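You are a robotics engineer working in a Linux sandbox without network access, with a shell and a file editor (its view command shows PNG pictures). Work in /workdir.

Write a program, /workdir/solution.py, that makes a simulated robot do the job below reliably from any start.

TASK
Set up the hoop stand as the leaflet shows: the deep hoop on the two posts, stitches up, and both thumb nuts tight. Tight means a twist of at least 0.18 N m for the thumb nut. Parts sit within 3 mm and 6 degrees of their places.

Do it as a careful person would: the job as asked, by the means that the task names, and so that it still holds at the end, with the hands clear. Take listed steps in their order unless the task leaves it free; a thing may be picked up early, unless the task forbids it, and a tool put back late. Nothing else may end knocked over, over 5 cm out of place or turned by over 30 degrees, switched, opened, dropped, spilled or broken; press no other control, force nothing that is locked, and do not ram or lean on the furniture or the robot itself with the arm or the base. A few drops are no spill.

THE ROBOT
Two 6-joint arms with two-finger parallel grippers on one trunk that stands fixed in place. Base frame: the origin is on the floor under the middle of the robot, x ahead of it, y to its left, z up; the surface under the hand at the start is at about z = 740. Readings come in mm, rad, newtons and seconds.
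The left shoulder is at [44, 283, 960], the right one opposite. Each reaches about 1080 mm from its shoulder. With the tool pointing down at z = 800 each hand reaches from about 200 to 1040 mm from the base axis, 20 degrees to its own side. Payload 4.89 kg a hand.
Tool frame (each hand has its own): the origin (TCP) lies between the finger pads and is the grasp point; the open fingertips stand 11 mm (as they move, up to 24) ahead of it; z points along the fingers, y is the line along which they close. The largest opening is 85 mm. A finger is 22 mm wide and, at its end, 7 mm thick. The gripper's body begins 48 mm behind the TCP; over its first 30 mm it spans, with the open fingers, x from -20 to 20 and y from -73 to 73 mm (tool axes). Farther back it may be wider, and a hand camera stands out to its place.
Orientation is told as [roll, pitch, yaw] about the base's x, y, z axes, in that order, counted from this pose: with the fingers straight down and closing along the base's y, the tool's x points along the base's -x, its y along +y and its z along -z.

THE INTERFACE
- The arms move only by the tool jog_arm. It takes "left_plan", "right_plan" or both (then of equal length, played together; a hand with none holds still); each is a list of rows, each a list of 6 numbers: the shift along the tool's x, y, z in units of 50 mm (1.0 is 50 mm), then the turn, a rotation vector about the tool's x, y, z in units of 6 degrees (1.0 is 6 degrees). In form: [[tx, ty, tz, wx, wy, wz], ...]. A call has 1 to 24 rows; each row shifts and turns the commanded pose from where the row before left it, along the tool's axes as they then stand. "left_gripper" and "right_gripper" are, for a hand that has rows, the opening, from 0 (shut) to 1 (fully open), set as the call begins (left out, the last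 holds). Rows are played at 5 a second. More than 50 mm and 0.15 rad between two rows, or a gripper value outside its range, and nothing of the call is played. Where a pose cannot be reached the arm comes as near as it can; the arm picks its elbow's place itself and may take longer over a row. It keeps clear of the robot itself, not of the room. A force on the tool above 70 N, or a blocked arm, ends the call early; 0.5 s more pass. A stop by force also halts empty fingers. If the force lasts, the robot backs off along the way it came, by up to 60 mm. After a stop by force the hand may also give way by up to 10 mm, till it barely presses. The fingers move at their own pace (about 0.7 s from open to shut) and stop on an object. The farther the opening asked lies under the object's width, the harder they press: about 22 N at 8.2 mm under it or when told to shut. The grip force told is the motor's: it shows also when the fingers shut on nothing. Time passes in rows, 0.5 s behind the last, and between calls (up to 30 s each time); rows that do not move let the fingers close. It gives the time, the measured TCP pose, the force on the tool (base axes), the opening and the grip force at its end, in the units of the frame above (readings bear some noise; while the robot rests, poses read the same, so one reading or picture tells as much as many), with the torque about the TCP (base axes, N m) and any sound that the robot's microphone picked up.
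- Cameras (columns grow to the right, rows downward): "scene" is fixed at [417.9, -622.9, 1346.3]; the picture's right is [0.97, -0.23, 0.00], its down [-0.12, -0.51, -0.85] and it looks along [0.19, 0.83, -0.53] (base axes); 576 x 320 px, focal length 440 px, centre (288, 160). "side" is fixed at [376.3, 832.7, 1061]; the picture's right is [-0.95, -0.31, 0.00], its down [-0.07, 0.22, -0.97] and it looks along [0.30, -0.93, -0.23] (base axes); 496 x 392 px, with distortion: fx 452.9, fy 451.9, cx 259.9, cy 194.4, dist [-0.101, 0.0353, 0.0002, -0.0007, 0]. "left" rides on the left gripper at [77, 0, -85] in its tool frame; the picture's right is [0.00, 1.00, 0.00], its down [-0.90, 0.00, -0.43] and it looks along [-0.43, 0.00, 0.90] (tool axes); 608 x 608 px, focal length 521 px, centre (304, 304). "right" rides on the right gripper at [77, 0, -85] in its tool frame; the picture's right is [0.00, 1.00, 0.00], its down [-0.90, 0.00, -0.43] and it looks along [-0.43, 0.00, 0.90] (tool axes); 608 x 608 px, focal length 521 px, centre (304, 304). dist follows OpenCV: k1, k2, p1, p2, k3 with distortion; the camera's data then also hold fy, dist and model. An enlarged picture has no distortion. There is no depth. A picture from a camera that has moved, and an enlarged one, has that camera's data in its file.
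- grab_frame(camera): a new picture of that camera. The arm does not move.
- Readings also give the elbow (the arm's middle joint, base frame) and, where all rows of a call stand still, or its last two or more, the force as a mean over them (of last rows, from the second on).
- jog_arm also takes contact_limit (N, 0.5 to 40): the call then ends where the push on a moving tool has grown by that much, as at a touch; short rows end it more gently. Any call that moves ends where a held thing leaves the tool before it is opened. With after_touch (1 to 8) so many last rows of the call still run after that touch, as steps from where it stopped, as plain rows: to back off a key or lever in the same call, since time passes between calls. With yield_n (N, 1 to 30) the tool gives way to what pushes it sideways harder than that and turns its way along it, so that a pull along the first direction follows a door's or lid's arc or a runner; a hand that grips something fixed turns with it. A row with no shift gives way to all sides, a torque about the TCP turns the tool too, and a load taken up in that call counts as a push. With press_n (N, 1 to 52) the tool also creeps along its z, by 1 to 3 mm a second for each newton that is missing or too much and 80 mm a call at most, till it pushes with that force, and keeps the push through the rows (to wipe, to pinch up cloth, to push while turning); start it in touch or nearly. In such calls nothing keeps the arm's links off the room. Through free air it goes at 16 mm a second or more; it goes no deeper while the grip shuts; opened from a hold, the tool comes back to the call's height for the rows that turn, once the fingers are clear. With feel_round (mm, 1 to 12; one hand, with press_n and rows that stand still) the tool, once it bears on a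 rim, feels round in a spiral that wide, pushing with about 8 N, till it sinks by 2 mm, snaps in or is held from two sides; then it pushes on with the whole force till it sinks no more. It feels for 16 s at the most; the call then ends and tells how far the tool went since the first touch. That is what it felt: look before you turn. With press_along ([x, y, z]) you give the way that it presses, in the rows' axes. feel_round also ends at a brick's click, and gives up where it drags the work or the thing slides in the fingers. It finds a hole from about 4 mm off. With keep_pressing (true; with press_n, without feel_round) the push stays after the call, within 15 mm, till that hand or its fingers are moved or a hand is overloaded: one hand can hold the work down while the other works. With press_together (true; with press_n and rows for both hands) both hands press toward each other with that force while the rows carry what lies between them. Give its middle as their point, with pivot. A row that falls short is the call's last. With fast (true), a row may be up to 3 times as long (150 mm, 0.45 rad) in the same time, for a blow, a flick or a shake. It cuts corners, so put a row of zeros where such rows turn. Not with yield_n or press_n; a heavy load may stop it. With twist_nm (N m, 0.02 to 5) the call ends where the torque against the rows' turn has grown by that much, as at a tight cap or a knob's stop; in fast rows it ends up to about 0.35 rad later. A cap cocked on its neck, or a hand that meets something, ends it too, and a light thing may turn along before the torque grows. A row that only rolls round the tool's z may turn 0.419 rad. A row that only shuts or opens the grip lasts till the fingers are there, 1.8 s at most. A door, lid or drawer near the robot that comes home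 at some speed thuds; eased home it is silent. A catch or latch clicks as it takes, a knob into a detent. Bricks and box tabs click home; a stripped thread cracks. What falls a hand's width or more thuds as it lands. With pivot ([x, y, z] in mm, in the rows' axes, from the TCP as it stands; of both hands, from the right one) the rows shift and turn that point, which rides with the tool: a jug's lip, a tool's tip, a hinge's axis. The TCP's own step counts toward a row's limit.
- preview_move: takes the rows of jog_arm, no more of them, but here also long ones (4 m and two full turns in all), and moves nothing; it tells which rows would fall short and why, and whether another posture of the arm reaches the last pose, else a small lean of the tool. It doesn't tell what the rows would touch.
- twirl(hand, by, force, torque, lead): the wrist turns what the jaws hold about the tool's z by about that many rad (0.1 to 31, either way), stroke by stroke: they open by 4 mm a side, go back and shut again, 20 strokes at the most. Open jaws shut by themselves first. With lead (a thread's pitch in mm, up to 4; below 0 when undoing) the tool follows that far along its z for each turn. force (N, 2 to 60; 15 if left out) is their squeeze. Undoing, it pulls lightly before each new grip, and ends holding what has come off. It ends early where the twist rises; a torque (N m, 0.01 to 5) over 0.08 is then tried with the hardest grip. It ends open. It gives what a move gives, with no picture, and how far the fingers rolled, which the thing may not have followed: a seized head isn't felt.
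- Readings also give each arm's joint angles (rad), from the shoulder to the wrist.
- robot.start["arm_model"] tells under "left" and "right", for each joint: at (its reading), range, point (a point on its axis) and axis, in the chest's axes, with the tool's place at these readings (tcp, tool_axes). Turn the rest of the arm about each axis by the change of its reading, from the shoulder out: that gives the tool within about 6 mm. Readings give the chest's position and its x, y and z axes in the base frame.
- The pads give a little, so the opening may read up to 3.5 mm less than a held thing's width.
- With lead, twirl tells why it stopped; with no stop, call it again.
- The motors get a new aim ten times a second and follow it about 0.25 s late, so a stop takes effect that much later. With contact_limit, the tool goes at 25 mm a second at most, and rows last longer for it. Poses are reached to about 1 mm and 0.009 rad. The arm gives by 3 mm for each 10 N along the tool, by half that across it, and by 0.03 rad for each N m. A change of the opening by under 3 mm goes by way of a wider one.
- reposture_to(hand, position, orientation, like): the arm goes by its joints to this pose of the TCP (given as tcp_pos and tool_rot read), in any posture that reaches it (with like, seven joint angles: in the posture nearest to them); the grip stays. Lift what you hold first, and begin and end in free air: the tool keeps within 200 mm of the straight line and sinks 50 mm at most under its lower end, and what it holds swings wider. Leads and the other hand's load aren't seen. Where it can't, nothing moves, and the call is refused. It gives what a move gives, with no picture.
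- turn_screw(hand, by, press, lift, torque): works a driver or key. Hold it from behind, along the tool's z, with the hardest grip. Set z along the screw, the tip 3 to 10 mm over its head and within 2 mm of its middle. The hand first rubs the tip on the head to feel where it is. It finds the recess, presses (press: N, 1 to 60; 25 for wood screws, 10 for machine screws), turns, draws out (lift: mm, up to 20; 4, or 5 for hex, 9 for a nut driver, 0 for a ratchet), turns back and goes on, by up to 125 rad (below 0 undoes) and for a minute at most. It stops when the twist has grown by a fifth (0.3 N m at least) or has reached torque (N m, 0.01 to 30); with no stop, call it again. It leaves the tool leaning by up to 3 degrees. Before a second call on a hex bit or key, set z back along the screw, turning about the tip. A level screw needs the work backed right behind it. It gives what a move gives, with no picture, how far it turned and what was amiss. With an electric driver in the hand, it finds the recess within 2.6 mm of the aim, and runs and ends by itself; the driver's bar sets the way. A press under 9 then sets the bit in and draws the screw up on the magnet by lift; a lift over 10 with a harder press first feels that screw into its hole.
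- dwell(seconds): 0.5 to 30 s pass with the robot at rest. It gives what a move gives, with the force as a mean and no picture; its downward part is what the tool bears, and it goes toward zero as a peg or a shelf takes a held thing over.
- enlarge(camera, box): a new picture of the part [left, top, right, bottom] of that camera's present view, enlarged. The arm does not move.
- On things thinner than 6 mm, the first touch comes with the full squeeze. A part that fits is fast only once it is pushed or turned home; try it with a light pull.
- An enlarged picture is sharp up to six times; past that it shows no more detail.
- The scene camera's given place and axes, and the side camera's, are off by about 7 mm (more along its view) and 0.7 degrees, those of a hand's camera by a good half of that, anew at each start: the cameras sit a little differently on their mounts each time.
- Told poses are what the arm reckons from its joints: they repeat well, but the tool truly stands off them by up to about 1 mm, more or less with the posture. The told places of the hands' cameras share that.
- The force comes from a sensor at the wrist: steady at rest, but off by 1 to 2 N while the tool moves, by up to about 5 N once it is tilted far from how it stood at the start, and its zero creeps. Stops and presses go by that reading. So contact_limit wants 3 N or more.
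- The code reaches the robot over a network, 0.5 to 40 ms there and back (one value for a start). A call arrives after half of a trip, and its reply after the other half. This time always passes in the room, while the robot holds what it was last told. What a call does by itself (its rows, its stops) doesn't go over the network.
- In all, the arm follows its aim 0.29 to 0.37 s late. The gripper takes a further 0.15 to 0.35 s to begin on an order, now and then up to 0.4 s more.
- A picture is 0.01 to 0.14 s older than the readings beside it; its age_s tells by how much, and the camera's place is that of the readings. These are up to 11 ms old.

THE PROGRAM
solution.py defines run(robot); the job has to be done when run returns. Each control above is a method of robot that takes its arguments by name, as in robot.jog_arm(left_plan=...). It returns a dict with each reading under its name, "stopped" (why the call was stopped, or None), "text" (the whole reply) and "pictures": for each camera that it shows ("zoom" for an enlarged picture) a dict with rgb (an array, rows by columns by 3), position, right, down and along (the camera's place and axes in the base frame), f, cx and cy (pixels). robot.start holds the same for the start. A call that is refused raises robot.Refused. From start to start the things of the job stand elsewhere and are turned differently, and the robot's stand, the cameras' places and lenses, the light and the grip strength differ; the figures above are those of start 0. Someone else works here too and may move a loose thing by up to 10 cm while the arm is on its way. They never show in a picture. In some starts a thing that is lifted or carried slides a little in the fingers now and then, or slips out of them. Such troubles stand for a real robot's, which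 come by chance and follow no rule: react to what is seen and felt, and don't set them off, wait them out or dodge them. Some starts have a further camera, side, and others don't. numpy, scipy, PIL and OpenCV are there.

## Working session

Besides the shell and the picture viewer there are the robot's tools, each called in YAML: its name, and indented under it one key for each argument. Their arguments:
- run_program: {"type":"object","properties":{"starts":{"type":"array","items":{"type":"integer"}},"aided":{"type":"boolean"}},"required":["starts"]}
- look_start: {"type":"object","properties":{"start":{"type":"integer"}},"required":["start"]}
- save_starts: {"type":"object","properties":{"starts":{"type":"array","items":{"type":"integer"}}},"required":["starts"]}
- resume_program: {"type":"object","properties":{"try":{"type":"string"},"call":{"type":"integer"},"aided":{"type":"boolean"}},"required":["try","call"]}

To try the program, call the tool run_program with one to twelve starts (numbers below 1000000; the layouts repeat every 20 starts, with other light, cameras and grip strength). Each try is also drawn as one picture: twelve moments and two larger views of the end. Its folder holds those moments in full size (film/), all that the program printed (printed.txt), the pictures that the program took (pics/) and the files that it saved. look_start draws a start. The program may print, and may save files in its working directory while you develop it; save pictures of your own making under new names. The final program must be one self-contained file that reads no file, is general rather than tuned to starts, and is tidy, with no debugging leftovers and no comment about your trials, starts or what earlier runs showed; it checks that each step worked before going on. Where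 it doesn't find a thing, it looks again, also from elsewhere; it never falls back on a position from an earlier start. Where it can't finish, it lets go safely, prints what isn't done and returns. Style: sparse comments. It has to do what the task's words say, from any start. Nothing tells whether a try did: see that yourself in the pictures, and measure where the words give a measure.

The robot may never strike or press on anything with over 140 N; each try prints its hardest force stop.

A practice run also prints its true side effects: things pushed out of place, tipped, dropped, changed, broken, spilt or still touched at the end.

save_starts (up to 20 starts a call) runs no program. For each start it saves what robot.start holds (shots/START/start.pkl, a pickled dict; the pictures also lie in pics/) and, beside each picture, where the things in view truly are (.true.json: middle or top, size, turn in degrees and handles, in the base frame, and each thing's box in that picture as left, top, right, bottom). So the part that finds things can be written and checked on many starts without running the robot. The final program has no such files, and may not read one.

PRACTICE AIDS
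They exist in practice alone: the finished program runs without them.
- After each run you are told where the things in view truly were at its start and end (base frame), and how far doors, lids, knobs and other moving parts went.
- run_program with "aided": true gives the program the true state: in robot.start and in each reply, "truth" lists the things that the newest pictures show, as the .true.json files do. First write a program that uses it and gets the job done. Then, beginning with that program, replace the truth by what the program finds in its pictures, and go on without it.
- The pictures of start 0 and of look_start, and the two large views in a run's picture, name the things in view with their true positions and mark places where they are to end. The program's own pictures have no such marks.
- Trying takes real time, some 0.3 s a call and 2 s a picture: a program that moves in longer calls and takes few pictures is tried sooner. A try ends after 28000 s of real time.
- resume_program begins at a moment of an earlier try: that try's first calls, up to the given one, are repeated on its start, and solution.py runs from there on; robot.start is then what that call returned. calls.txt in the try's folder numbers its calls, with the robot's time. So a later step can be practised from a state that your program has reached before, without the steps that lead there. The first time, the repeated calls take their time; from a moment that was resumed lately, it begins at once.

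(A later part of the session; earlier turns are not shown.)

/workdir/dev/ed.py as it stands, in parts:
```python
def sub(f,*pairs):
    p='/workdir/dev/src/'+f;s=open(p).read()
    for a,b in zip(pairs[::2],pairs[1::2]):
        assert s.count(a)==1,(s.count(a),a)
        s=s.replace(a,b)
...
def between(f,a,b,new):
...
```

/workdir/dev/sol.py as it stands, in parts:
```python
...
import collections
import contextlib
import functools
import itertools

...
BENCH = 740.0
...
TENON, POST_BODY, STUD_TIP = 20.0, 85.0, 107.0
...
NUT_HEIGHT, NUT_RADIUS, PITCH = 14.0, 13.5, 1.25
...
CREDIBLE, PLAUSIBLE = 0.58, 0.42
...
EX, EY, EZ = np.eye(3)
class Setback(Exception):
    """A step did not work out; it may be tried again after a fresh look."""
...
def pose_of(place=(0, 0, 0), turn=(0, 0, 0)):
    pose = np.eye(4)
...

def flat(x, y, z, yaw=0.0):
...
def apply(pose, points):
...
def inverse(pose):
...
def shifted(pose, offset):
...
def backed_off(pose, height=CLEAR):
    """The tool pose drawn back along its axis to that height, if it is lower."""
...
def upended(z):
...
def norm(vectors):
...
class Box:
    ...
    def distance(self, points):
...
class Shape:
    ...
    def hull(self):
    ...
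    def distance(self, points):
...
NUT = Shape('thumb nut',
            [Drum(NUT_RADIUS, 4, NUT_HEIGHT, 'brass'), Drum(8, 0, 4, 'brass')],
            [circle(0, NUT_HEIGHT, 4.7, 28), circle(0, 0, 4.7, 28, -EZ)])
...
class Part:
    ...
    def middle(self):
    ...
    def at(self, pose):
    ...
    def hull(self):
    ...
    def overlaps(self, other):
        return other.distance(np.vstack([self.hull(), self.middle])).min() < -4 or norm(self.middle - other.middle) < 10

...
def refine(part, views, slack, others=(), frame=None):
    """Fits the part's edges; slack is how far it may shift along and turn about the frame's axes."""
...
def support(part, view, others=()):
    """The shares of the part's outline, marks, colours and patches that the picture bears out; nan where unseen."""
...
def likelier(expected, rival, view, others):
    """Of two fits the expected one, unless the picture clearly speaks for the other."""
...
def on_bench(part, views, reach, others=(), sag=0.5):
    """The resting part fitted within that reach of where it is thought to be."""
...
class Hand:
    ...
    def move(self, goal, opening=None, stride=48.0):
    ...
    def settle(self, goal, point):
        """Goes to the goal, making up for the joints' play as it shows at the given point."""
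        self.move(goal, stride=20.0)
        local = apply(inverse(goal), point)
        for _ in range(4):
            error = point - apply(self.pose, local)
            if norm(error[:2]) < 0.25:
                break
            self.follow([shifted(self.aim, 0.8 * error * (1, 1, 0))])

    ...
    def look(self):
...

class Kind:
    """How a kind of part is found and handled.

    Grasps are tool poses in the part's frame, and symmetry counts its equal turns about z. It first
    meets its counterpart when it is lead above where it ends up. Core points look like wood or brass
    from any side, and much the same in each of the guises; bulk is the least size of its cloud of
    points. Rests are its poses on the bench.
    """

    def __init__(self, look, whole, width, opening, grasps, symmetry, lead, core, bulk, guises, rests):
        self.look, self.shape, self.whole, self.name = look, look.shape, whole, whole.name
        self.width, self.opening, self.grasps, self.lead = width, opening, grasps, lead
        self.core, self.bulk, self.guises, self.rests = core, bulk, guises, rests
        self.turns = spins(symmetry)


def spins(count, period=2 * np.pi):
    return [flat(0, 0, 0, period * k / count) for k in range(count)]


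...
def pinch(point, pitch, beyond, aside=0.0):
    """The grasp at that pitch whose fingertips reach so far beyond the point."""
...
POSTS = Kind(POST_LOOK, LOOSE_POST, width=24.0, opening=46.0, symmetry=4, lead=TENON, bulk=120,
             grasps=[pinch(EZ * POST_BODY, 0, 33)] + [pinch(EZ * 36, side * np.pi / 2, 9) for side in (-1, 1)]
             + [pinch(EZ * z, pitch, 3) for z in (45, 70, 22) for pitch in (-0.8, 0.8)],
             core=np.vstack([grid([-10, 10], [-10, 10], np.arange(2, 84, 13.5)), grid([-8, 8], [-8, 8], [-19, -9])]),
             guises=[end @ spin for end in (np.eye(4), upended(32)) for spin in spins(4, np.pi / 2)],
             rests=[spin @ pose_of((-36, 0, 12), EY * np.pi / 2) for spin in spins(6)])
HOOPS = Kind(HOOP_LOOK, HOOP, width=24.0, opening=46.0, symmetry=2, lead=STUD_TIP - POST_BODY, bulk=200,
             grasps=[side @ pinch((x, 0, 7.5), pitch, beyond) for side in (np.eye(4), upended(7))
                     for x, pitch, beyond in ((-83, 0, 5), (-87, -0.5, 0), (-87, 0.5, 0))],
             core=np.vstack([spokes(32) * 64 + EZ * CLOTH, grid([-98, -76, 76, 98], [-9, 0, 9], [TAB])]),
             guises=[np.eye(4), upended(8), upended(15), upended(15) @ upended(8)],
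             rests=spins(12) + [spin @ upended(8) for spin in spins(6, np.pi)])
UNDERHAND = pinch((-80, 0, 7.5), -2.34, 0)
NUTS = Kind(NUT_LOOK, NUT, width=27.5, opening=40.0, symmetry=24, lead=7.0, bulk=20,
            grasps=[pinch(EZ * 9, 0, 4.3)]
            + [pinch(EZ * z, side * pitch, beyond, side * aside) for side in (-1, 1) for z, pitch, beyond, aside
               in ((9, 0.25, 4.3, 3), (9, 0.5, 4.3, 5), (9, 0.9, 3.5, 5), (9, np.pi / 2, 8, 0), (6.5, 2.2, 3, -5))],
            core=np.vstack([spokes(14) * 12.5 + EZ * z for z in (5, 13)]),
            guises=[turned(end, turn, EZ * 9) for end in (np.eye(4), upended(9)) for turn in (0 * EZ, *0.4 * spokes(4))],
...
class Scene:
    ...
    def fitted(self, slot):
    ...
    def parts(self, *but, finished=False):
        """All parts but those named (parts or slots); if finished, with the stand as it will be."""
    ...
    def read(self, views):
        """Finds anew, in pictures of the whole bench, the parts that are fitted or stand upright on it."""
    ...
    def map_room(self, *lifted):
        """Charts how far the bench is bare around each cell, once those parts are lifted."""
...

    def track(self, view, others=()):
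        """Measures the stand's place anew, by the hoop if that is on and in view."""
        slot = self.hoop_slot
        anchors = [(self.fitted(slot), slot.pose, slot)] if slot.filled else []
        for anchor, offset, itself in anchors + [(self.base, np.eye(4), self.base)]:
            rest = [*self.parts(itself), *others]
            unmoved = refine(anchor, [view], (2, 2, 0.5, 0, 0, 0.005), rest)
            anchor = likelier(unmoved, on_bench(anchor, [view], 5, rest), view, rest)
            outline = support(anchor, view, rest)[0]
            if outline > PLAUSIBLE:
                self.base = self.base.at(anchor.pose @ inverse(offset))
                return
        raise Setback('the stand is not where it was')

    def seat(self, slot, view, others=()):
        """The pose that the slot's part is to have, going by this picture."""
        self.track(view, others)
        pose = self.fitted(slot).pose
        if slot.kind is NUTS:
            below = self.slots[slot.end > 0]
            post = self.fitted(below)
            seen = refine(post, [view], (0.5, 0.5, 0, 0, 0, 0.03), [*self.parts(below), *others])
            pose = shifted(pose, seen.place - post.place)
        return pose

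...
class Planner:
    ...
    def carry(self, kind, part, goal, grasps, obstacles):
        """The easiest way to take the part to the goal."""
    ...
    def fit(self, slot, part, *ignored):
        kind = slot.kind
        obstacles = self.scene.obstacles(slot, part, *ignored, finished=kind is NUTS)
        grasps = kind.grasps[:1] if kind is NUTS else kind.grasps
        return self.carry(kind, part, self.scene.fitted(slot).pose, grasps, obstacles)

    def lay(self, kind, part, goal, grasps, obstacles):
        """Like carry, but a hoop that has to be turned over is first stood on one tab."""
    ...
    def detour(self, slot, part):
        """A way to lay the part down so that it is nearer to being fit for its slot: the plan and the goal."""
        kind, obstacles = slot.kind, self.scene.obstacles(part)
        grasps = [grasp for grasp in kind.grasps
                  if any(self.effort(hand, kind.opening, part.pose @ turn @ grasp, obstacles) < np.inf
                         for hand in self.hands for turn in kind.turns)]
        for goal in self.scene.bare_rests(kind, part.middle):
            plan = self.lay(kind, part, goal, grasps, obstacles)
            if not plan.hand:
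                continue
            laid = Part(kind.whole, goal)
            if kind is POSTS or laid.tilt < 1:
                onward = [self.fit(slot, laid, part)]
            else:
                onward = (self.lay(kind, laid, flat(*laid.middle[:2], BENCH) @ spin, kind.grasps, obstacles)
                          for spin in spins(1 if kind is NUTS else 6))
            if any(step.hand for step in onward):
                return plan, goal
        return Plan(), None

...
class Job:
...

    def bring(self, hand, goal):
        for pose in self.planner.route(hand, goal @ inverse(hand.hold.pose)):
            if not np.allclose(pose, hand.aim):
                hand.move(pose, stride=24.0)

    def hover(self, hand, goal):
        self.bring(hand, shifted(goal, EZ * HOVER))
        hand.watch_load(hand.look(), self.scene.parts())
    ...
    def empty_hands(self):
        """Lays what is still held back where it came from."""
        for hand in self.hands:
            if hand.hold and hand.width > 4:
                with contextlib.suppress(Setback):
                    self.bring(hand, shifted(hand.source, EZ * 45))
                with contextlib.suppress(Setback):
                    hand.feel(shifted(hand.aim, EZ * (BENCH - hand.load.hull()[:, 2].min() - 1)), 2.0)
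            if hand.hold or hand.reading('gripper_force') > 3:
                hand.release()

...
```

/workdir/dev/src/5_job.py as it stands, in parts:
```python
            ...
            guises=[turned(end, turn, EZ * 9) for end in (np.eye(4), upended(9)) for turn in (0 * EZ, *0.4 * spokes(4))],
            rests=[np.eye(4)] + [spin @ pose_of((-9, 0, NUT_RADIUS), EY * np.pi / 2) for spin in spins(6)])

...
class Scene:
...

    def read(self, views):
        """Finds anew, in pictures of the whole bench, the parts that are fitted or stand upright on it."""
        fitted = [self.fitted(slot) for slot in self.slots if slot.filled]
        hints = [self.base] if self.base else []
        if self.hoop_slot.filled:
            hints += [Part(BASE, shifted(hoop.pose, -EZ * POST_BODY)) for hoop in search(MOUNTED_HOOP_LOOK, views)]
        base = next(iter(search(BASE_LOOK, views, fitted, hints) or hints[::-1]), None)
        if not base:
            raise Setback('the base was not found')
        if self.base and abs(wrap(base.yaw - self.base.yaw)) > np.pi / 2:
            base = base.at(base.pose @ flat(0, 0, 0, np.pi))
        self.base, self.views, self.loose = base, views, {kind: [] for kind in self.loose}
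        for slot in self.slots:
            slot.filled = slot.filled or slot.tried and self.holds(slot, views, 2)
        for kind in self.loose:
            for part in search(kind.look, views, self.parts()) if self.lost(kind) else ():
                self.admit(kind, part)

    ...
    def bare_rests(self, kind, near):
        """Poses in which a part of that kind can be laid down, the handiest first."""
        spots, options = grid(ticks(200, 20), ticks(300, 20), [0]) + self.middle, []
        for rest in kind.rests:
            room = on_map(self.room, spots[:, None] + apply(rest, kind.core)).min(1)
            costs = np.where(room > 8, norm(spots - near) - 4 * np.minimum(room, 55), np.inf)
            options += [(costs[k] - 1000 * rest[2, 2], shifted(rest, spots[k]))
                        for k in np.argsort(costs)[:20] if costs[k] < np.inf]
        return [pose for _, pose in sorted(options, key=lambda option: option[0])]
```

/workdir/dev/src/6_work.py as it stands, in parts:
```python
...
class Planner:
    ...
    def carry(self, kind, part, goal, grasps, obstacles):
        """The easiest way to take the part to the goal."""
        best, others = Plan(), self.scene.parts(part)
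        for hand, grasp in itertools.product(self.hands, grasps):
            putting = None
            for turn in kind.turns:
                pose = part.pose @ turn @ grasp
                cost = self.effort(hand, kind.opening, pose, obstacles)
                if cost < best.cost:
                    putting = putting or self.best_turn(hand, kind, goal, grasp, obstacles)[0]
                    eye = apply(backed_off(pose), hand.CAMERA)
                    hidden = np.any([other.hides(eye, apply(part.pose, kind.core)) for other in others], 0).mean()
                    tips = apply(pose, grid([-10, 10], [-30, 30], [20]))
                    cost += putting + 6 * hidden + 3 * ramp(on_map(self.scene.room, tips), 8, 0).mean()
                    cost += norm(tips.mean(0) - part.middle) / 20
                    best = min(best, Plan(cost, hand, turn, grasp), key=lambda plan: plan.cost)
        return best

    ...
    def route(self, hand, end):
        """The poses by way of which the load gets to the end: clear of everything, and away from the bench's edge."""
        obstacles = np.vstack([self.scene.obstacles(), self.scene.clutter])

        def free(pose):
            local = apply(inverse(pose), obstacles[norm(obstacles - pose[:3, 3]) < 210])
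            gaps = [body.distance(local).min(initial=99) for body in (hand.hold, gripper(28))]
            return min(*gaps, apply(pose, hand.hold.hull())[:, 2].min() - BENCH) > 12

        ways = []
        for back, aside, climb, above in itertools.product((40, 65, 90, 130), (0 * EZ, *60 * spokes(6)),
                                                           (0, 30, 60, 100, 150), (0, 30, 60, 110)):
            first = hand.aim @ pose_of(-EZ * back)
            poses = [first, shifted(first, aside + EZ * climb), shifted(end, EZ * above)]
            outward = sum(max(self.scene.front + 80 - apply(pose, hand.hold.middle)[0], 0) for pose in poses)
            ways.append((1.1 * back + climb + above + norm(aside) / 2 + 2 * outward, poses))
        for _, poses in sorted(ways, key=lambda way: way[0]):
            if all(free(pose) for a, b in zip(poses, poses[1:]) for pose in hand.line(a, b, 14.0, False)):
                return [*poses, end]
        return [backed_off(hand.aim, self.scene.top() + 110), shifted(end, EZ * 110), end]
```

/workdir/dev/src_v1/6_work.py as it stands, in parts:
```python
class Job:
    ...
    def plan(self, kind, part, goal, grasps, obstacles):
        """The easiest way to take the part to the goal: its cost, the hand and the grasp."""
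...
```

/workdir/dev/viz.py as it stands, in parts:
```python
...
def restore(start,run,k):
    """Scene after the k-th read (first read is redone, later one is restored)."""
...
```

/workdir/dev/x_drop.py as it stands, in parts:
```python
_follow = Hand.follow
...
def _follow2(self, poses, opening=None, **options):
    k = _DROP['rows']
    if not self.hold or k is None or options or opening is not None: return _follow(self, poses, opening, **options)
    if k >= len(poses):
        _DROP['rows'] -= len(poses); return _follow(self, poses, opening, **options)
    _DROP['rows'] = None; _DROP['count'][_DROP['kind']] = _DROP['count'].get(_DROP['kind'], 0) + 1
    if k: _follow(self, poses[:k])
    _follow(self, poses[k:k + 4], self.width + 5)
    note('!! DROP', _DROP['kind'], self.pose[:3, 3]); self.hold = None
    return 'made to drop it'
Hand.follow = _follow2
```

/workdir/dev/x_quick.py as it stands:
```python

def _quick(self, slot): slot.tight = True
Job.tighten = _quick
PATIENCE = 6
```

```bash
cd /workdir/dev; export OMP_NUM_THREADS=1; cat > e1.py <<'EOF'
from ed import *
sub('1_shapes.py',
"other.distance(np.vstack([self.hull(), self.middle])).min() < -4 or norm(self.middle - other.middle) < 10",
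"np.mean(other.distance(self.hull()) < 0) > 0.3 or norm(self.middle - other.middle) < 10")
between('5_job.py', "    Grasps are tool poses", "def spins(", '''    Grasps are the tool poses, in the part's frame, in which it is fitted; spare ones serve to shift it.
    Symmetry counts its equal turns about z. It first meets its counterpart when it is lead above where
    it ends up. Core points look like wood or brass from any side, and much the same in each of the
    guises; bulk is the least size of its cloud of points. Rests are its poses on the bench.
    """

    look: Look
    whole: Shape
    width: float
    opening: float
    symmetry: int
    lead: float
    bulk: int
    grasps: list
    spare: list
    core: np.ndarray
    guises: list
    rests: list

    def __post_init__(self):
        self.name, self.shape, self.turns = self.whole.name, self.look.shape, spins(self.symmetry)


''')
sub('1_shapes.py', "import contextlib\n", "import contextlib\nimport dataclasses\n")
sub('5_job.py', "class Kind:", "@dataclasses.dataclass(eq=False)\nclass Kind:",
'''             grasps=[pinch(EZ * POST_BODY, 0, 33)] + [pinch(EZ * 36, side * np.pi / 2, 9) for side in (-1, 1)]
             + [pinch(EZ * z, pitch, 3) for z in (45, 70, 22) for pitch in (-0.8, 0.8)],
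''','''             grasps=[pinch(EZ * POST_BODY, 0, 33)] + [pinch(EZ * z, -0.8, 3) for z in (45, 70, 22)],
             spare=[pinch(EZ * z, pitch, beyond) for z in (36, 68, 12)
                    for pitch, beyond in ((-np.pi / 2, 9), (np.pi / 2, 9), (0.8, 3))],
''',
'''             grasps=[side @ pinch((x, 0, 7.5), pitch, beyond) for side in (np.eye(4), upended(7))
                     for x, pitch, beyond in ((-83, 0, 5), (-87, -0.5, 0), (-87, 0.5, 0))],
''','''             grasps=TAB_GRASPS, spare=[upended(7) @ grasp for grasp in TAB_GRASPS],
''',
"HOOPS = Kind(", '''TAB_GRASPS = [pinch((x, 0, 7.5), pitch, beyond) for x, pitch, beyond in ((-83, 0, 5), (-87, -0.5, 0), (-87, 0.5, 0))]
UNDERHAND = pinch((-80, 0, 7.5), -2.34, 0)
HOOPS = Kind(''',
"UNDERHAND = pinch((-80, 0, 7.5), -2.34, 0)\nNUTS", "NUTS",
'''            grasps=[pinch(EZ * 9, 0, 4.3)]
''','''            grasps=[pinch(EZ * 9, 0, 4.3)],
            spare=[pinch(EZ * 9, np.pi, 3)]
''')
between('5_job.py', "    def track(", "    def seat(", '''    def track(self, view, others=()):
        """Measures the stand's place anew by the hoop, if that is on, or by the base, as far as they are in view."""
        slot, outlines = self.hoop_slot, []
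        anchors = [(self.fitted(slot), slot.pose, slot)] if slot.filled else []
        for anchor, offset, itself in anchors + [(self.base, np.eye(4), self.base)]:
            rest = [*self.parts(itself), *others]
            unmoved = refine(anchor, [view], (2, 2, 0.5, 0, 0, 0.005), rest)
            anchor = likelier(unmoved, on_bench(anchor, [view], 5, rest), view, rest)
            outlines.append(support(anchor, view, rest)[0])
            if outlines[-1] > PLAUSIBLE:
                self.base = self.base.at(anchor.pose @ inverse(offset))
                return
        if np.isfinite(outlines).any():
            raise Setback('the stand is not where it was')

''')
sub('6_work.py', '''        grasps = kind.grasps[:1] if kind is NUTS else kind.grasps
        return self.carry(kind, part, self.scene.fitted(slot).pose, grasps, obstacles)''',
'''        return self.carry(kind, part, self.scene.fitted(slot).pose, kind.grasps, obstacles)''',
'''        grasps = [grasp for grasp in kind.grasps
                  if any(''', '''        grasps = kind.grasps + kind.spare
        usable = [grasp for grasp in grasps
                  if any(''',
"            plan = self.lay(kind, part, goal, grasps, obstacles)", "            plan = self.lay(kind, part, goal, usable, obstacles)",
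'''                onward = (self.lay(kind, laid, flat(*laid.middle[:2], BENCH) @ spin, kind.grasps, obstacles)
                          for spin in spins(1 if kind is NUTS else 6))''',
'''                onward = (self.lay(kind, laid, flat(*laid.middle[:2], BENCH) @ rest, grasps, obstacles)
                          for rest in kind.rests if rest[2, 2] > goal[2, 2] + 0.5)''')
sub('7_run.py', '''    def bring(self, hand, goal):
''', '''    def bring(self, hand, goal):
        width = hand.width
''', '''                hand.move(pose, stride=24.0)
''', '''                hand.move(pose, stride=24.0)
            if hand.width < width - 5:
                raise Setback(f'the {hand.hold.shape.name} has slipped')
''', "shifted(hand.source, EZ * 45)", "shifted(hand.source, EZ * 60)")
EOF
python3 e1.py; python3 - <<'EOF'
s=open('x_drop.py').read()
s=s.replace("    if k: _follow(self, poses[:k])\n","    if k and _follow(self, poses[:k]): raise Setback('real stop before a drop')\n").replace("    return 'made to drop it'","    raise Setback('made to drop it')")
open('x_drop.py','w').write(s)
EOF
sed -i 's/PATIENCE = 6/PATIENCE = 8/' x_quick.py; cd ..; sh dev/build.sh dev/dbg.py dev/dbg2.py dev/x_quick.py dev/x_drop.py; python3 -c "import runpy; runpy.run_path('solution.py')"; cd dev; cat > t16.py <<'EOF'
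from viz import *
import sol
for st,run,k in ((104,23,5),(104,23,6),(112,23,3),(112,23,5),(112,23,6)):
    sc,pl,L,last=restore(st,run,k)
    for p in sc.loose[NUTS]:
        if p.tilt<1: continue
        for _ in range(3):
            t=time.time();sc.map_room(p);plan,goal=pl.detour(sc.slots[4],p)
            print(st,k,p.middle.round(),plan.cost,None if goal is None else (goal[:3,3].round(),goal[2,2].round()),round(time.time()-t))
            if goal is None or goal[2,2]>.5: break
            sc.loose[NUTS][sc.loose[NUTS].index(p)]=p=Part(NUT,goal)
EOF
python3 t16.py
```

```text
104 5 [ 445.00 -109.00  745.00] inf None 55
104 6 [445.00 -97.00 745.00] inf None 58
112 3 [588.00   4.00 745.00] inf None 56
112 5 [558.00 -92.00 745.00] inf None 52
112 6 [564.00 -75.00 745.00] inf None 56
```

```bash
cd /workdir/dev; export OMP_NUM_THREADS=1; cat > e1.py <<'EOF'
from ed import *
sub('5_job.py', "            rests=[np.eye(4)] + [spin @ pose_of((-9, 0, NUT_RADIUS), EY * np.pi / 2) for spin in spins(6)])",
"            rests=[np.eye(4), upended(7)] + [spin @ pose_of((-9, 0, NUT_RADIUS), EY * np.pi / 2) for spin in spins(6)])")
EOF
python3 e1.py; cd ..; sh dev/build.sh dev/dbg.py dev/dbg2.py dev/x_quick.py dev/x_drop.py; cd dev; python3 -m cProfile -s cumtime t16.py | cut -c1-150 | head -42
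```

```text
104 5 [ 445.00 -109.00  745.00] 6.83645766385569 (array([418.00, -43.00, 754.00]), np.float64(-1.0)) 62
104 5 [418.00 -43.00 745.00] 42.148557097817296 (array([394.00, -51.00, 754.00]), np.float64(0.0)) 23
104 5 [398.00 -43.00 754.00] 39.574422325145775 (array([418.00, -23.00, 740.00]), np.float64(1.0)) 3
104 6 [445.00 -97.00 745.00] 6.909386055032954 (array([418.00, -43.00, 754.00]), np.float64(-1.0)) 67
104 6 [418.00 -43.00 745.00] 42.146049015451695 (array([394.00, -51.00, 754.00]), np.float64(0.0)) 20
104 6 [398.00 -43.00 754.00] 39.56969517257142 (array([418.00, -23.00, 740.00]), np.float64(1.0)) 3
112 3 [588.00   4.00 745.00] 11.024594391396498 (array([553.00, -19.00, 754.00]), np.float64(-1.0)) 50
112 3 [553.00 -19.00 745.00] 42.3687240595612 (array([538.00,  -7.00, 754.00]), np.float64(0.0)) 29
112 3 [533.00   1.00 754.00] 42.25064488073291 (array([553.00, -59.00, 740.00]), np.float64(1.0)) 2
112 5 [558.00 -92.00 745.00] 7.467264132894184 (array([553.00, -59.00, 754.00]), np.float64(-1.0)) 48
112 5 [553.00 -59.00 745.00] 42.53723635615554 (array([538.00,  -7.00, 754.00]), np.float64(0.0)) 35
112 5 [533.00   1.00 754.00] 42.15754781490731 (array([553.00, -19.00, 740.00]), np.float64(1.0)) 2
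112 6 [564.00 -75.00 745.00] 7.525175964160519 (array([553.00, -59.00, 754.00]), np.float64(-1.0)) 61
112 6 [553.00 -59.00 745.00] 42.540861004215465 (array([538.00,  -7.00, 754.00]), np.float64(0.0)) 49
112 6 [533.00   1.00 754.00] 42.057533249927594 (array([553.00, -19.00, 740.00]), np.float64(1.0)) 3
         200097862 function calls (200071001 primitive calls) in 472.128 seconds

   Ordered by: cumulative time

   ncalls  tottime  percall  cumtime  percall filename:lineno(function)
    529/1    0.006    0.000  472.178  472.178 {built-in method builtins.exec}
        1    0.011    0.011  472.178  472.178 t16.py:1(<module>)
       15    0.008    0.001  427.859   28.524 sol.py:1263(detour)
     1421    2.165    0.002  426.899    0.300 sol.py:1234(carry)
     1416    0.007    0.000  424.820    0.300 sol.py:1257(lay)
   464324   35.085    0.000  376.345    0.001 sol.py:1205(effort)
  7698532  196.764    0.000  196.764    0.000 {method 'reduce' of 'numpy.ufunc' objects}
    69805    0.618    0.000  140.164    0.002 sol.py:237(distance)
   766709   17.810    0.000  137.344    0.000 sol.py:130(distance)
  3154511    2.463    0.000  131.527    0.000 sol.py:97(norm)
  3154511   32.706    0.000  128.720    0.000 _linalg.py:2623(norm)
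  2141373    0.862    0.000   83.191    0.000 {method 'max' of 'numpy.ndarray' objects}
  2141373    0.507    0.000   82.328    0.000 _methods.py:41(_amax)
   697189    7.620    0.000   80.993    0.000 sol.py:809(wrist)
   604170    1.134    0.000   76.020    0.000 sol.py:818(posture)
   145533    0.209    0.000   63.038    0.000 sol.py:830(reaches)
   145573    0.122    0.000   62.802    0.000 {built-in method builtins.all}
   417957    0.448    0.000   62.708    0.000 sol.py:831(<genexpr>)
   271398    0.410    0.000   60.624    0.000 sol.py:331(hides)
   271398    0.771    0.000   53.732    0.000 sol.py:240(hides)
  1394390   16.116    0.000   53.331    0.000 numeric.py:1556(cross)
   687186    5.870    0.000   51.112    0.000 sol.py:139(hides)
```

```bash
cd /workdir/dev; export OMP_NUM_THREADS=1; cat > e1.py <<'EOF'
from ed import *
sub('6_work.py', '''                    eye = apply(backed_off(pose), hand.CAMERA)
''', '''                    if putting == np.inf:
                        break
                    eye = apply(backed_off(pose), hand.CAMERA)
''', "sum(max(self.scene.front + 80 - apply(pose, hand.hold.middle)[0], 0) for pose in poses)",
"sum(self.scene.brink(apply(pose, hand.hold.middle)) for pose in poses)")
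sub('5_job.py', '''    def read(self, views):''', '''    def brink(self, points):
        """How far the points lie within the strip along the bench's edge."""
        return np.maximum(self.front + 80 - points[..., 0], 0)

    def read(self, views):''',
"norm(spots - near) - 4 * np.minimum(room, 55), np.inf)", "norm(spots - near) + 2 * self.brink(spots) - 4 * np.minimum(room, 55), np.inf)")
sub('7_run.py', "        for _ in range(3):\n            plan, part", "        for _ in range(4):\n            plan, part")
EOF
python3 e1.py; cd ..; sh dev/build.sh dev/dbg.py dev/dbg2.py dev/x_quick.py dev/x_drop.py; python3 -c "import solution"; dev/lg 023_start116 140 | grep -v -e 'lost 1' -e strays | sed -n 3,12p
```

```text
!! DROP post [594 -45 876]
< read 00000 TRUE
> take  post p[589,-41,760] [4 from 7.735]
!! watch_load the post does not sit in the fingers as it should v38 p[744,-168,802] r[-0.001,-0.051,-1.361] [0.37  nan 0.92  nan]
< read 00000 TRUE post [589,-4,752] y-125 t90
< identify  v47 p[575,-46,752] r[-1.573,-0.007,-0.292] [0.86 0.96] lost 0
> take  post p[524,17,760] [4 from 8.986]
> take  post p[575,-46,752] r[-1.571,-0,-0.291] [4 from 43]
< detour ([4 from 7.783],[604,-132,740] z[0,0,1])  
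> take  nut t[597,-79,740] [4 from 7.783]
```

run_program:
  starts: [100,102,107,114,117,118,119]
  aided: true

```text
start 100: the program ran to its end; ended at 1457 s after 529 calls; force stops 0; side effects: none; picture: runs/024_start100/film.png
truly, at the start (base frame, mm): hoop stand base middle [733.0, 15.0, 755.0], turned -86.0 degrees; square post middle [575.0, 118.0, 803.0], turned -90.0 degrees; square post middle [575.0, 62.0, 803.0], turned -90.0 degrees; deep embroidery hoop middle [663.0, 237.0, 748.0], turned -10.0 degrees; thumb nut middle [629.0, 21.0, 747.0], turned 81.0 degrees; thumb nut middle [639.0, -47.0, 747.0], turned 84.0 degrees; notched arm middle [690.0, -227.0, 750.0], turned -180.0 degrees; swift foot middle [735.0, -395.0, 789.0], turned -90.0 degrees; red tape gun middle [714.0, 452.0, 769.0], turned 10.0 degrees; notched arm middle [690.0, -169.0, 750.0], turned -180.0 degrees; bearing ring middle [565.0, -310.0, 745.0], turned -90.0 degrees; bearing ring middle [565.0, -380.0, 745.0], turned -90.0 degrees; skein swift leaflet middle [984.0, -375.0, 873.0], turned -90.0 degrees; swift knob middle [565.0, -453.0, 752.0], turned -90.0 degrees; hoop stand leaflet middle [942.0, 131.0, 873.0], turned -92.0 degrees; swift peg middle [735.0, -575.0, 786.0], turned -90.0 degrees
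truly, at the end (base frame, mm): hoop stand base middle [733.0, 15.0, 755.0], turned -86.0 degrees; square post middle [740.0, -73.0, 813.0], turned -85.0 degrees; square post middle [726.0, 103.0, 813.0], turned 94.0 degrees; deep embroidery hoop middle [724.0, 218.0, 748.0], turned 31.0 degrees; thumb nut middle [612.0, 285.0, 747.0], turned 131.0 degrees; thumb nut middle [611.0, -54.0, 747.0], turned -173.0 degrees; swift peg middle [585.0, -575.0, 786.0], turned -90.0 degrees; swift knob middle [565.0, -453.0, 752.0], turned -90.0 degrees; swift peg middle [635.0, -575.0, 786.0], turned -90.0 degrees; bearing ring middle [565.0, -380.0, 745.0], turned -90.0 degrees; bearing ring middle [565.0, -310.0, 745.0], turned -90.0 degrees; swift peg middle [685.0, -575.0, 786.0], turned -90.0 degrees; swift peg middle [735.0, -575.0, 786.0], turned -90.0 degrees; red tape gun middle [714.0, 452.0, 769.0], turned 10.0 degrees; swift foot middle [735.0, -395.0, 789.0], turned -90.0 degrees
truly, parts that move: brown carton right wall turns from 90 (shut) to 0 (open) degrees: 2 at the start, 2 to 2 on the way, 2 at the end; brown carton back bottom flap turns from 90 (shut) to 0 (open) degrees: 0 at the start, 0 to 0 on the way, 0 at the end; brown carton back wall turns from 90 (shut) to 0 (open) degrees: 178 at the start, 178 to 178 on the way, 178 at the end; brown carton right bottom flap turns from 90 (shut) to 0 (open) degrees: -0 at the start, -0 to -0 on the way, -0 at the end; brown carton back top flap turns from 90 (shut) to 0 (open) degrees: 0 at the start, 0 to 0 on the way, 0 at the end
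Setback: made to drop it.
Setback: the thumb nut has slipped.
Setback: made to drop it.
Setback: made to drop it.
Setback: the thumb nut had to be slid clear.
Setback: the left hand was stopped in row 16 (left hand): the held thing left the tool; the commanded pose is now the measured one.
Setback: the hoop has slipped.
Setback: the left hand was stopped in row 5 (left hand): the held thing left the tool; the commanded pose is now the measured one.
Not done: a hoop is not in its place.
Not done: a thumb nut is not in its place.
Not done: a thumb nut is not in its place.

start 102: the program ran to its end; ended at 1161 s after 423 calls; force stops 0; side effects: hs nut1 was dropped, not set down; hs hoop was dropped, not set down; picture: runs/024_start102/film.png
truly, at the start (base frame, mm): hoop stand base middle [700.0, 54.0, 755.0], turned 80.0 degrees; square post middle [475.0, 168.0, 803.0], turned -90.0 degrees; square post middle [475.0, 112.0, 803.0], turned -90.0 degrees; deep embroidery hoop middle [571.0, 317.0, 748.0], turned 0.0 degrees; thumb nut middle [547.0, 125.0, 747.0], turned -138.0 degrees; thumb nut middle [604.0, 127.0, 747.0], turned 27.0 degrees; notched arm middle [590.0, -119.0, 750.0], turned -180.0 degrees; notched arm middle [590.0, -177.0, 750.0], turned 180.0 degrees; red tape gun middle [614.0, 502.0, 769.0], turned 10.0 degrees; bearing ring middle [465.0, -260.0, 745.0], turned -90.0 degrees; swift foot middle [635.0, -345.0, 789.0], turned -90.0 degrees; bearing ring middle [465.0, -330.0, 745.0], turned -90.0 degrees; skein swift leaflet middle [884.0, -325.0, 873.0], turned -90.0 degrees; hoop stand leaflet middle [884.0, 170.0, 873.0], turned -90.0 degrees; swift knob middle [465.0, -403.0, 752.0], turned -90.0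 degrees
truly, at the end (base frame, mm): hoop stand base middle [700.0, 54.0, 755.0], turned 80.0 degrees; square post middle [685.0, -33.0, 813.0], turned -102.0 degrees; square post middle [715.0, 140.0, 813.0], turned 80.0 degrees; deep embroidery hoop middle [704.0, 53.0, 863.0], turned -100.0 degrees; thumb nut middle [685.0, -33.0, 883.0], turned 58.0 degrees; thumb nut middle [658.0, 155.0, 747.0], turned 150.0 degrees; swift peg middle [485.0, -525.0, 786.0], turned -90.0 degrees; swift peg middle [535.0, -525.0, 786.0], turned -90.0 degrees; swift peg middle [585.0, -525.0, 786.0], turned -90.0 degrees; swift knob middle [465.0, -403.0, 752.0], turned -90.0 degrees; swift peg middle [635.0, -525.0, 786.0], turned -90.0 degrees; bearing ring middle [465.0, -330.0, 745.0], turned -90.0 degrees; red tape gun middle [614.0, 502.0, 769.0], turned 10.0 degrees; brown carton right bottom flap middle [490.0, 680.0, 744.0], turned to -0.0 degrees (shut 90.0, open 0.0); bearing ring middle [465.0, -260.0, 745.0], turned -90.0 degrees; brown carton back bottom flap middle [486.0, 710.0, 751.0], turned to 0.0 degrees (shut 90.0, open 0.0)
truly, parts that move: brown carton right bottom flap turns from 90 (shut) to 0 (open) degrees: -0 at the start, -0 to -0 on the way, -0 at the end; brown carton back bottom flap turns from 90 (shut) to 0 (open) degrees: 0 at the start, 0 to 0 on the way, 0 at the end; brown carton right wall turns from 90 (shut) to 0 (open) degrees: 2 at the start, 2 to 2 on the way, 2 at the end; brown carton back wall turns from 90 (shut) to 0 (open) degrees: 178 at the start, 178 to 178 on the way, 178 at the end; brown carton back top flap turns from 90 (shut) to 0 (open) degrees: 0 at the start, 0 to 0 on the way, 0 at the end; brown carton right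 top flap turns from 90 (shut) to 0 (open) degrees: -0 at the start, -0 to -0 on the way, -0 at the end
Setback: made to drop it.
Setback: the hoop is not where it was.
Setback: made to drop it.
Setback: the thumb nut did not stay in its place.
Setback: made to drop it.
Setback: there is no way to get at the thumb nut.
Setback: there is no way to get at the thumb nut.
Setback: there is no way to get at the thumb nut.
Setback: there is no way to get at the thumb nut.
Setback: there is no way to get at the thumb nut.
Setback: there is no way to get at the thumb nut.
Setback: there is no way to get at the thumb nut.
Not done: a thumb nut is not in its place.

start 107: the program ran to its end; ended at 1059 s after 419 calls; force stops 0; side effects: hs nut1 was dropped, not set down; hs nut0 was dropped, not set down; hs hoop was dropped, not set down; picture: runs/024_start107/film.png
truly, at the start (base frame, mm): hoop stand base middle [692.0, -129.0, 755.0], turned -31.0 degrees; square post middle [525.0, 18.0, 803.0], turned -90.0 degrees; square post middle [525.0, -38.0, 803.0], turned -90.0 degrees; deep embroidery hoop middle [642.0, 147.0, 748.0], turned -19.0 degrees; thumb nut middle [588.0, 13.0, 747.0], turned -16.0 degrees; thumb nut middle [526.0, -101.0, 747.0], turned -92.0 degrees; swift foot middle [685.0, -495.0, 789.0], turned -90.0 degrees; notched arm middle [640.0, -327.0, 750.0], turned -180.0 degrees; bearing ring middle [515.0, -480.0, 745.0], turned -90.0 degrees; bearing ring middle [515.0, -410.0, 745.0], turned -90.0 degrees; swift knob middle [515.0, -553.0, 752.0], turned -90.0 degrees; swift peg middle [635.0, -675.0, 786.0], turned -90.0 degrees; swift peg middle [685.0, -675.0, 786.0], turned -90.0 degrees; swift peg middle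 [585.0, -675.0, 786.0], turned -90.0 degrees; notched arm middle [640.0, -269.0, 750.0], turned -180.0 degrees; swift peg middle [535.0, -675.0, 786.0], turned -90.0 degrees
truly, at the end (base frame, mm): hoop stand base middle [692.0, -129.0, 755.0], turned -31.0 degrees; square post middle [616.0, -84.0, 813.0], turned -122.0 degrees; square post middle [767.0, -174.0, 813.0], turned 147.0 degrees; deep embroidery hoop middle [689.0, -133.0, 863.0], turned 149.0 degrees; thumb nut middle [616.0, -84.0, 883.0], turned -86.0 degrees; thumb nut middle [767.0, -174.0, 883.0], turned 135.0 degrees; bearing ring middle [515.0, -480.0, 745.0], turned -90.0 degrees; swift knob middle [515.0, -553.0, 752.0], turned -90.0 degrees; bearing ring middle [515.0, -410.0, 745.0], turned -90.0 degrees; brown carton back bottom flap middle [536.0, 560.0, 751.0], turned to 0.0 degrees (shut 90.0, open 0.0); brown carton right bottom flap middle [540.0, 530.0, 744.0], turned to -0.0 degrees (shut 90.0, open 0.0); swift peg middle [535.0, -675.0, 786.0], turned -90.0 degrees; swift peg middle [585.0, -675.0, 786.0], turned -90.0 degrees; brown carton right wall middle [620.0, 530.0, 744.0], turned to 2.0 degrees (shut 90.0, open 0.0); brown carton back wall middle [620.0, 560.0, 751.0], turned to 178.0 degrees (shut 90.0, open 0.0); swift peg middle [635.0, -675.0, 786.0], turned -90.0 degrees
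truly, parts that move: brown carton back bottom flap turns from 90 (shut) to 0 (open) degrees: 0 at the start, 0 to 0 on the way, 0 at the end; brown carton right bottom flap turns from 90 (shut) to 0 (open) degrees: -0 at the start, -0 to -0 on the way, -0 at the end; brown carton right wall turns from 90 (shut) to 0 (open) degrees: 2 at the start, 2 to 2 on the way, 2 at the end; brown carton back wall turns from 90 (shut) to 0 (open) degrees: 178 at the start, 178 to 178 on the way, 178 at the end; brown carton front bottom flap turns from 90 (shut) to 0 (open) degrees: 0 at the start, 0 to 0 on the way, 0 at the end; brown carton left bottom flap turns from 90 (shut) to 0 (open) degrees: 0 at the start, 0 to 0 on the way, 0 at the end; brown carton back top flap turns from 90 (shut) to 0 (open) degrees: 0 at the start, 0 to 0 on the way, 0 at the end; brown carton left wall turns from 90 (shut) to 0 (open) degrees: 2 at the start, 2 to 2 on the way, 2 at the end
Setback: made to drop it.
Setback: the hoop is not where it was.
Setback: made to drop it.
Setback: made to drop it.
The hoop stand is set up.

start 114: the program ran to its end; ended at 1441 s after 581 calls; force stops 0; side effects: none; picture: runs/024_start114/film.png
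truly, at the start (base frame, mm): hoop stand base middle [783.0, 50.0, 755.0], turned 12.0 degrees; square post middle [625.0, 68.0, 803.0], turned -90.0 degrees; square post middle [625.0, 12.0, 803.0], turned -90.0 degrees; deep embroidery hoop middle [760.0, 217.0, 748.0], turned 1.0 degrees; thumb nut middle [759.0, -102.0, 747.0], turned 29.0 degrees; thumb nut middle [621.0, 258.0, 747.0], turned 51.0 degrees; notched arm middle [740.0, -277.0, 750.0], turned -180.0 degrees; bearing ring middle [615.0, -360.0, 745.0], turned -90.0 degrees; notched arm middle [740.0, -219.0, 750.0], turned -180.0 degrees; bearing ring middle [615.0, -430.0, 745.0], turned -90.0 degrees; swift foot middle [785.0, -445.0, 789.0], turned -90.0 degrees; swift knob middle [615.0, -503.0, 752.0], turned -90.0 degrees; red tape gun middle [764.0, 402.0, 769.0], turned 10.0 degrees; swift peg middle [685.0, -625.0, 786.0], turned -90.0 degrees; swift peg middle [635.0, -625.0, 786.0], turned -90.0 degrees; swift peg middle [735.0, -625.0, 786.0], turned -90.0 degrees
truly, at the end (base frame, mm): hoop stand base middle [783.0, 50.0, 755.0], turned 12.0 degrees; square post middle [697.0, 31.0, 813.0], turned -78.0 degrees; square post middle [869.0, 69.0, 813.0], turned -78.0 degrees; deep embroidery hoop middle [782.0, 55.0, 863.0], turned 12.0 degrees; thumb nut middle [812.0, -11.0, 747.0], turned -57.0 degrees; thumb nut middle [697.0, 31.0, 883.0], turned 56.0 degrees; swift knob middle [615.0, -503.0, 752.0], turned -90.0 degrees; swift peg middle [635.0, -625.0, 786.0], turned -90.0 degrees; bearing ring middle [615.0, -430.0, 745.0], turned -90.0 degrees; bearing ring middle [615.0, -360.0, 745.0], turned -90.0 degrees; brown carton right bottom flap middle [640.0, 580.0,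 744.0], turned to -0.0 degrees (shut 90.0, open 0.0); brown carton back bottom flap middle [636.0, 610.0, 751.0], turned to 0.0 degrees (shut 90.0, open 0.0); swift peg middle [685.0, -625.0, 786.0], turned -90.0 degrees; swift peg middle [735.0, -625.0, 786.0], turned -90.0 degrees; brown carton right wall middle [720.0, 580.0, 744.0], turned to 2.0 degrees (shut 90.0, open 0.0); brown carton back wall middle [720.0, 610.0, 751.0], turned to 178.0 degrees (shut 90.0, open 0.0)
truly, parts that move: brown carton right bottom flap turns from 90 (shut) to 0 (open) degrees: -0 at the start, -0 to -0 on the way, -0 at the end; brown carton back bottom flap turns from 90 (shut) to 0 (open) degrees: 0 at the start, 0 to 0 on the way, 0 at the end; brown carton right wall turns from 90 (shut) to 0 (open) degrees: 2 at the start, 2 to 2 on the way, 2 at the end; brown carton back wall turns from 90 (shut) to 0 (open) degrees: 178 at the start, 178 to 178 on the way, 178 at the end; brown carton back top flap turns from 90 (shut) to 0 (open) degrees: 0 at the start, 0 to 0 on the way, 0 at the end; brown carton right top flap turns from 90 (shut) to 0 (open) degrees: -0 at the start, -0 to -0 on the way, -0 at the end; brown carton left top flap turns from 90 (shut) to 0 (open) degrees: 0 at the start, 0 to 0 on the way, 0 at the end; brown carton left wall turns from 90 (shut) to 0 (open) degrees: 2 at the start, 2 to 2 on the way, 2 at the end
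Setback: made to drop it.
Setback: made to drop it.
Setback: made to drop it.
Setback: the thumb nut would not go on.
Setback: made to drop it.
Setback: a thumb nut was not found.
Setback: there is no way to get at the thumb nut.
Setback: there is no way to get at the thumb nut.
Setback: there is no way to get at the thumb nut.
Setback: there is no way to get at the thumb nut.
Setback: the thumb nut is not where it was.
Setback: the thumb nut is not where it was.
Not done: a thumb nut is not in its place.

start 117: the program ran to its end; ended at 756 s after 316 calls; force stops 0; side effects: none; picture: runs/024_start117/film.png
truly, at the start (base frame, mm): hoop stand base middle [787.0, -60.0, 755.0], turned -102.0 degrees; square post middle [575.0, 18.0, 803.0], turned -90.0 degrees; square post middle [575.0, -38.0, 803.0], turned -90.0 degrees; deep embroidery hoop middle [583.0, 151.0, 748.0], turned -3.0 degrees; thumb nut middle [664.0, -21.0, 747.0], turned 110.0 degrees; thumb nut middle [660.0, -158.0, 747.0], turned -130.0 degrees; bearing ring middle [565.0, -410.0, 745.0], turned -90.0 degrees; notched arm middle [690.0, -269.0, 750.0], turned -180.0 degrees; notched arm middle [690.0, -327.0, 750.0], turned 180.0 degrees; bearing ring middle [565.0, -480.0, 745.0], turned -90.0 degrees; swift knob middle [565.0, -553.0, 752.0], turned -90.0 degrees; red tape gun middle [714.0, 352.0, 769.0], turned 10.0 degrees; swift foot middle [735.0, -495.0, 789.0], turned -90.0 degrees
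truly, at the end (base frame, mm): hoop stand base middle [787.0, -60.0, 755.0], turned -102.0 degrees; square post middle [805.0, 26.0, 813.0], turned -102.0 degrees; square post middle [769.0, -146.0, 813.0], turned 77.0 degrees; deep embroidery hoop middle [792.0, -61.0, 863.0], turned -101.0 degrees; thumb nut middle [805.0, 26.0, 883.0], turned 102.0 degrees; thumb nut middle [769.0, -146.0, 883.0], turned 156.0 degrees; bearing ring middle [565.0, -480.0, 745.0], turned -90.0 degrees; swift knob middle [565.0, -553.0, 752.0], turned -90.0 degrees; bearing ring middle [565.0, -410.0, 745.0], turned -90.0 degrees; brown carton back bottom flap middle [586.0, 560.0, 751.0], turned to 0.0 degrees (shut 90.0, open 0.0); brown carton right bottom flap middle [590.0, 530.0, 744.0], turned to -0.0 degrees (shut 90.0, open 0.0); swift peg middle [585.0, -675.0, 786.0], turned -90.0 degrees; swift peg middle [635.0, -675.0, 786.0], turned -90.0 degrees; brown carton right wall middle [670.0, 530.0, 744.0], turned to 2.0 degrees (shut 90.0, open 0.0); brown carton back wall middle [670.0, 560.0, 751.0], turned to 178.0 degrees (shut 90.0, open 0.0); brown carton front bottom flap middle [586.0, 700.0, 742.0], turned to 0.0 degrees (shut 90.0, open 0.0)
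truly, parts that move: brown carton back bottom flap turns from 90 (shut) to 0 (open) degrees: 0 at the start, 0 to 0 on the way, 0 at the end; brown carton right bottom flap turns from 90 (shut) to 0 (open) degrees: -0 at the start, -0 to -0 on the way, -0 at the end; brown carton right wall turns from 90 (shut) to 0 (open) degrees: 2 at the start, 2 to 2 on the way, 2 at the end; brown carton back wall turns from 90 (shut) to 0 (open) degrees: 178 at the start, 178 to 178 on the way, 178 at the end; brown carton front bottom flap turns from 90 (shut) to 0 (open) degrees: 0 at the start, 0 to 0 on the way, 0 at the end; brown carton left bottom flap turns from 90 (shut) to 0 (open) degrees: 0 at the start, 0 to 0 on the way, 0 at the end; brown carton back top flap turns from 90 (shut) to 0 (open) degrees: 0 at the start, 0 to 0 on the way, 0 at the end; brown carton right top flap turns from 90 (shut) to 0 (open) degrees: -0 at the start, -0 to -0 on the way, -0 at the end
Setback: made to drop it.
Setback: made to drop it.
Setback: the thumb nut is not where it was.
Setback: the hoop has slipped.
The hoop stand is set up.

start 118: the program ran to its end; ended at 1002 s after 405 calls; force stops 0; side effects: none; picture: runs/024_start118/film.png
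truly, at the start (base frame, mm): hoop stand base middle [645.0, -18.0, 755.0], turned 175.0 degrees; square post middle [475.0, 118.0, 803.0], turned -90.0 degrees; square post middle [475.0, 62.0, 803.0], turned -90.0 degrees; deep embroidery hoop middle [614.0, 272.0, 748.0], turned 0.0 degrees; thumb nut middle [654.0, 126.0, 747.0], turned -139.0 degrees; thumb nut middle [446.0, 268.0, 747.0], turned 121.0 degrees; notched arm middle [590.0, -227.0, 750.0], turned 180.0 degrees; notched arm middle [590.0, -169.0, 750.0], turned -180.0 degrees; swift foot middle [635.0, -395.0, 789.0], turned -90.0 degrees; bearing ring middle [465.0, -310.0, 745.0], turned -90.0 degrees; red tape gun middle [614.0, 452.0, 769.0], turned 10.0 degrees; bearing ring middle [465.0, -380.0, 745.0], turned -90.0 degrees; skein swift leaflet middle [884.0, -375.0, 873.0], turned -90.0 degrees; hoop stand leaflet middle [884.0, 120.0, 873.0], turned -90.0 degrees
truly, at the end (base frame, mm): hoop stand base middle [645.0, -18.0, 755.0], turned 175.0 degrees; square post middle [733.0, -25.0, 813.0], turned -7.0 degrees; square post middle [557.0, -10.0, 813.0], turned -97.0 degrees; deep embroidery hoop middle [645.0, -13.0, 863.0], turned -5.0 degrees; thumb nut middle [733.0, -25.0, 883.0], turned 123.0 degrees; thumb nut middle [557.0, -10.0, 883.0], turned 95.0 degrees; swift peg middle [485.0, -575.0, 786.0], turned -90.0 degrees; swift peg middle [535.0, -575.0, 786.0], turned -90.0 degrees; swift knob middle [465.0, -453.0, 752.0], turned -90.0 degrees; swift peg middle [585.0, -575.0, 786.0], turned -90.0 degrees; bearing ring middle [465.0, -380.0, 745.0], turned -90.0 degrees; swift peg middle [635.0, -575.0, 786.0], turned -90.0 degrees; brown carton right bottom flap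 middle [490.0, 630.0, 744.0], turned to -0.0 degrees (shut 90.0, open 0.0); red tape gun middle [614.0, 452.0, 769.0], turned 10.0 degrees; bearing ring middle [465.0, -310.0, 745.0], turned -90.0 degrees; brown carton back bottom flap middle [486.0, 660.0, 751.0], turned to 0.0 degrees (shut 90.0, open 0.0)
truly, parts that move: brown carton right bottom flap turns from 90 (shut) to 0 (open) degrees: -0 at the start, -0 to -0 on the way, -0 at the end; brown carton back bottom flap turns from 90 (shut) to 0 (open) degrees: 0 at the start, 0 to 0 on the way, 0 at the end; brown carton right wall turns from 90 (shut) to 0 (open) degrees: 2 at the start, 2 to 2 on the way, 2 at the end; brown carton back wall turns from 90 (shut) to 0 (open) degrees: 178 at the start, 178 to 178 on the way, 178 at the end; brown carton back top flap turns from 90 (shut) to 0 (open) degrees: 0 at the start, 0 to 0 on the way, 0 at the end; brown carton front bottom flap turns from 90 (shut) to 0 (open) degrees: 0 at the start, 0 to 0 on the way, 0 at the end
Setback: made to drop it.
Setback: the hoop has slipped.
Setback: made to drop it.
Setback: the thumb nut has slipped.
Setback: made to drop it.
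Setback: the left hand was stopped in row 15 (left hand): the held thing left the tool; the commanded pose is now the measured one.
The hoop stand is set up.

start 119: the program ran to its end; ended at 1120 s after 435 calls; force stops 0; side effects: none; picture: runs/024_start119/film.png
truly, at the start (base frame, mm): hoop stand base middle [690.0, -63.0, 755.0], turned -106.0 degrees; square post middle [575.0, 18.0, 803.0], turned -90.0 degrees; square post middle [575.0, -38.0, 803.0], turned -90.0 degrees; deep embroidery hoop middle [719.0, 169.0, 748.0], turned 2.0 degrees; thumb nut middle [538.0, -173.0, 747.0], turned 171.0 degrees; thumb nut middle [816.0, -74.0, 747.0], turned -72.0 degrees; bearing ring middle [565.0, -410.0, 745.0], turned -90.0 degrees; notched arm middle [690.0, -327.0, 750.0], turned -180.0 degrees; notched arm middle [690.0, -269.0, 750.0], turned -180.0 degrees; bearing ring middle [565.0, -480.0, 745.0], turned -90.0 degrees; swift knob middle [565.0, -553.0, 752.0], turned -90.0 degrees; swift foot middle [735.0, -495.0, 789.0], turned -90.0 degrees; red tape gun middle [714.0, 352.0, 769.0], turned 10.0 degrees; swift peg middle [585.0, -675.0, 786.0], turned -90.0 degrees; swift peg middle [635.0, -675.0, 786.0], turned -90.0 degrees; swift peg middle [685.0, -675.0, 786.0], turned -90.0 degrees
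truly, at the end (base frame, mm): hoop stand base middle [690.0, -63.0, 755.0], turned -106.0 degrees; square post middle [714.0, 21.0, 813.0], turned -106.0 degrees; square post middle [667.0, -148.0, 813.0], turned 72.0 degrees; deep embroidery hoop middle [695.0, -65.0, 863.0], turned -106.0 degrees; thumb nut middle [667.0, -148.0, 883.0], turned 91.0 degrees; thumb nut middle [714.0, 21.0, 883.0], turned -64.0 degrees; bearing ring middle [565.0, -480.0, 745.0], turned -90.0 degrees; swift knob middle [565.0, -553.0, 752.0], turned -90.0 degrees; bearing ring middle [565.0, -410.0, 745.0], turned -90.0 degrees; brown carton back bottom flap middle [586.0, 560.0, 751.0], turned to 0.0 degrees (shut 90.0, open 0.0); brown carton right bottom flap middle [590.0, 530.0, 744.0], turned to -0.0 degrees (shut 90.0, open 0.0); swift peg middle [585.0, -675.0, 786.0], turned -90.0 degrees; brown carton right wall middle [670.0, 530.0, 744.0], turned to 2.0 degrees (shut 90.0, open 0.0); brown carton back wall middle [670.0, 560.0, 751.0], turned to 178.0 degrees (shut 90.0, open 0.0); brown carton left bottom flap middle [590.0, 730.0, 748.0], turned to 0.0 degrees (shut 90.0, open 0.0); swift foot middle [735.0, -495.0, 789.0], turned -90.0 degrees
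truly, parts that move: brown carton back bottom flap turns from 90 (shut) to 0 (open) degrees: 0 at the start, 0 to 0 on the way, 0 at the end; brown carton right bottom flap turns from 90 (shut) to 0 (open) degrees: -0 at the start, -0 to -0 on the way, -0 at the end; brown carton right wall turns from 90 (shut) to 0 (open) degrees: 2 at the start, 2 to 2 on the way, 2 at the end; brown carton back wall turns from 90 (shut) to 0 (open) degrees: 178 at the start, 178 to 178 on the way, 178 at the end; brown carton left bottom flap turns from 90 (shut) to 0 (open) degrees: 0 at the start, 0 to 0 on the way, 0 at the end; brown carton back top flap turns from 90 (shut) to 0 (open) degrees: 0 at the start, 0 to 0 on the way, 0 at the end
Setback: made to drop it.
Setback: the fingers met something on the way to the thumb nut.
Setback: the thumb nut is not where it was.
Setback: made to drop it.
Setback: the thumb nut is not where it was.
Setback: the thumb nut is not where it was.
The hoop stand is set up.
```

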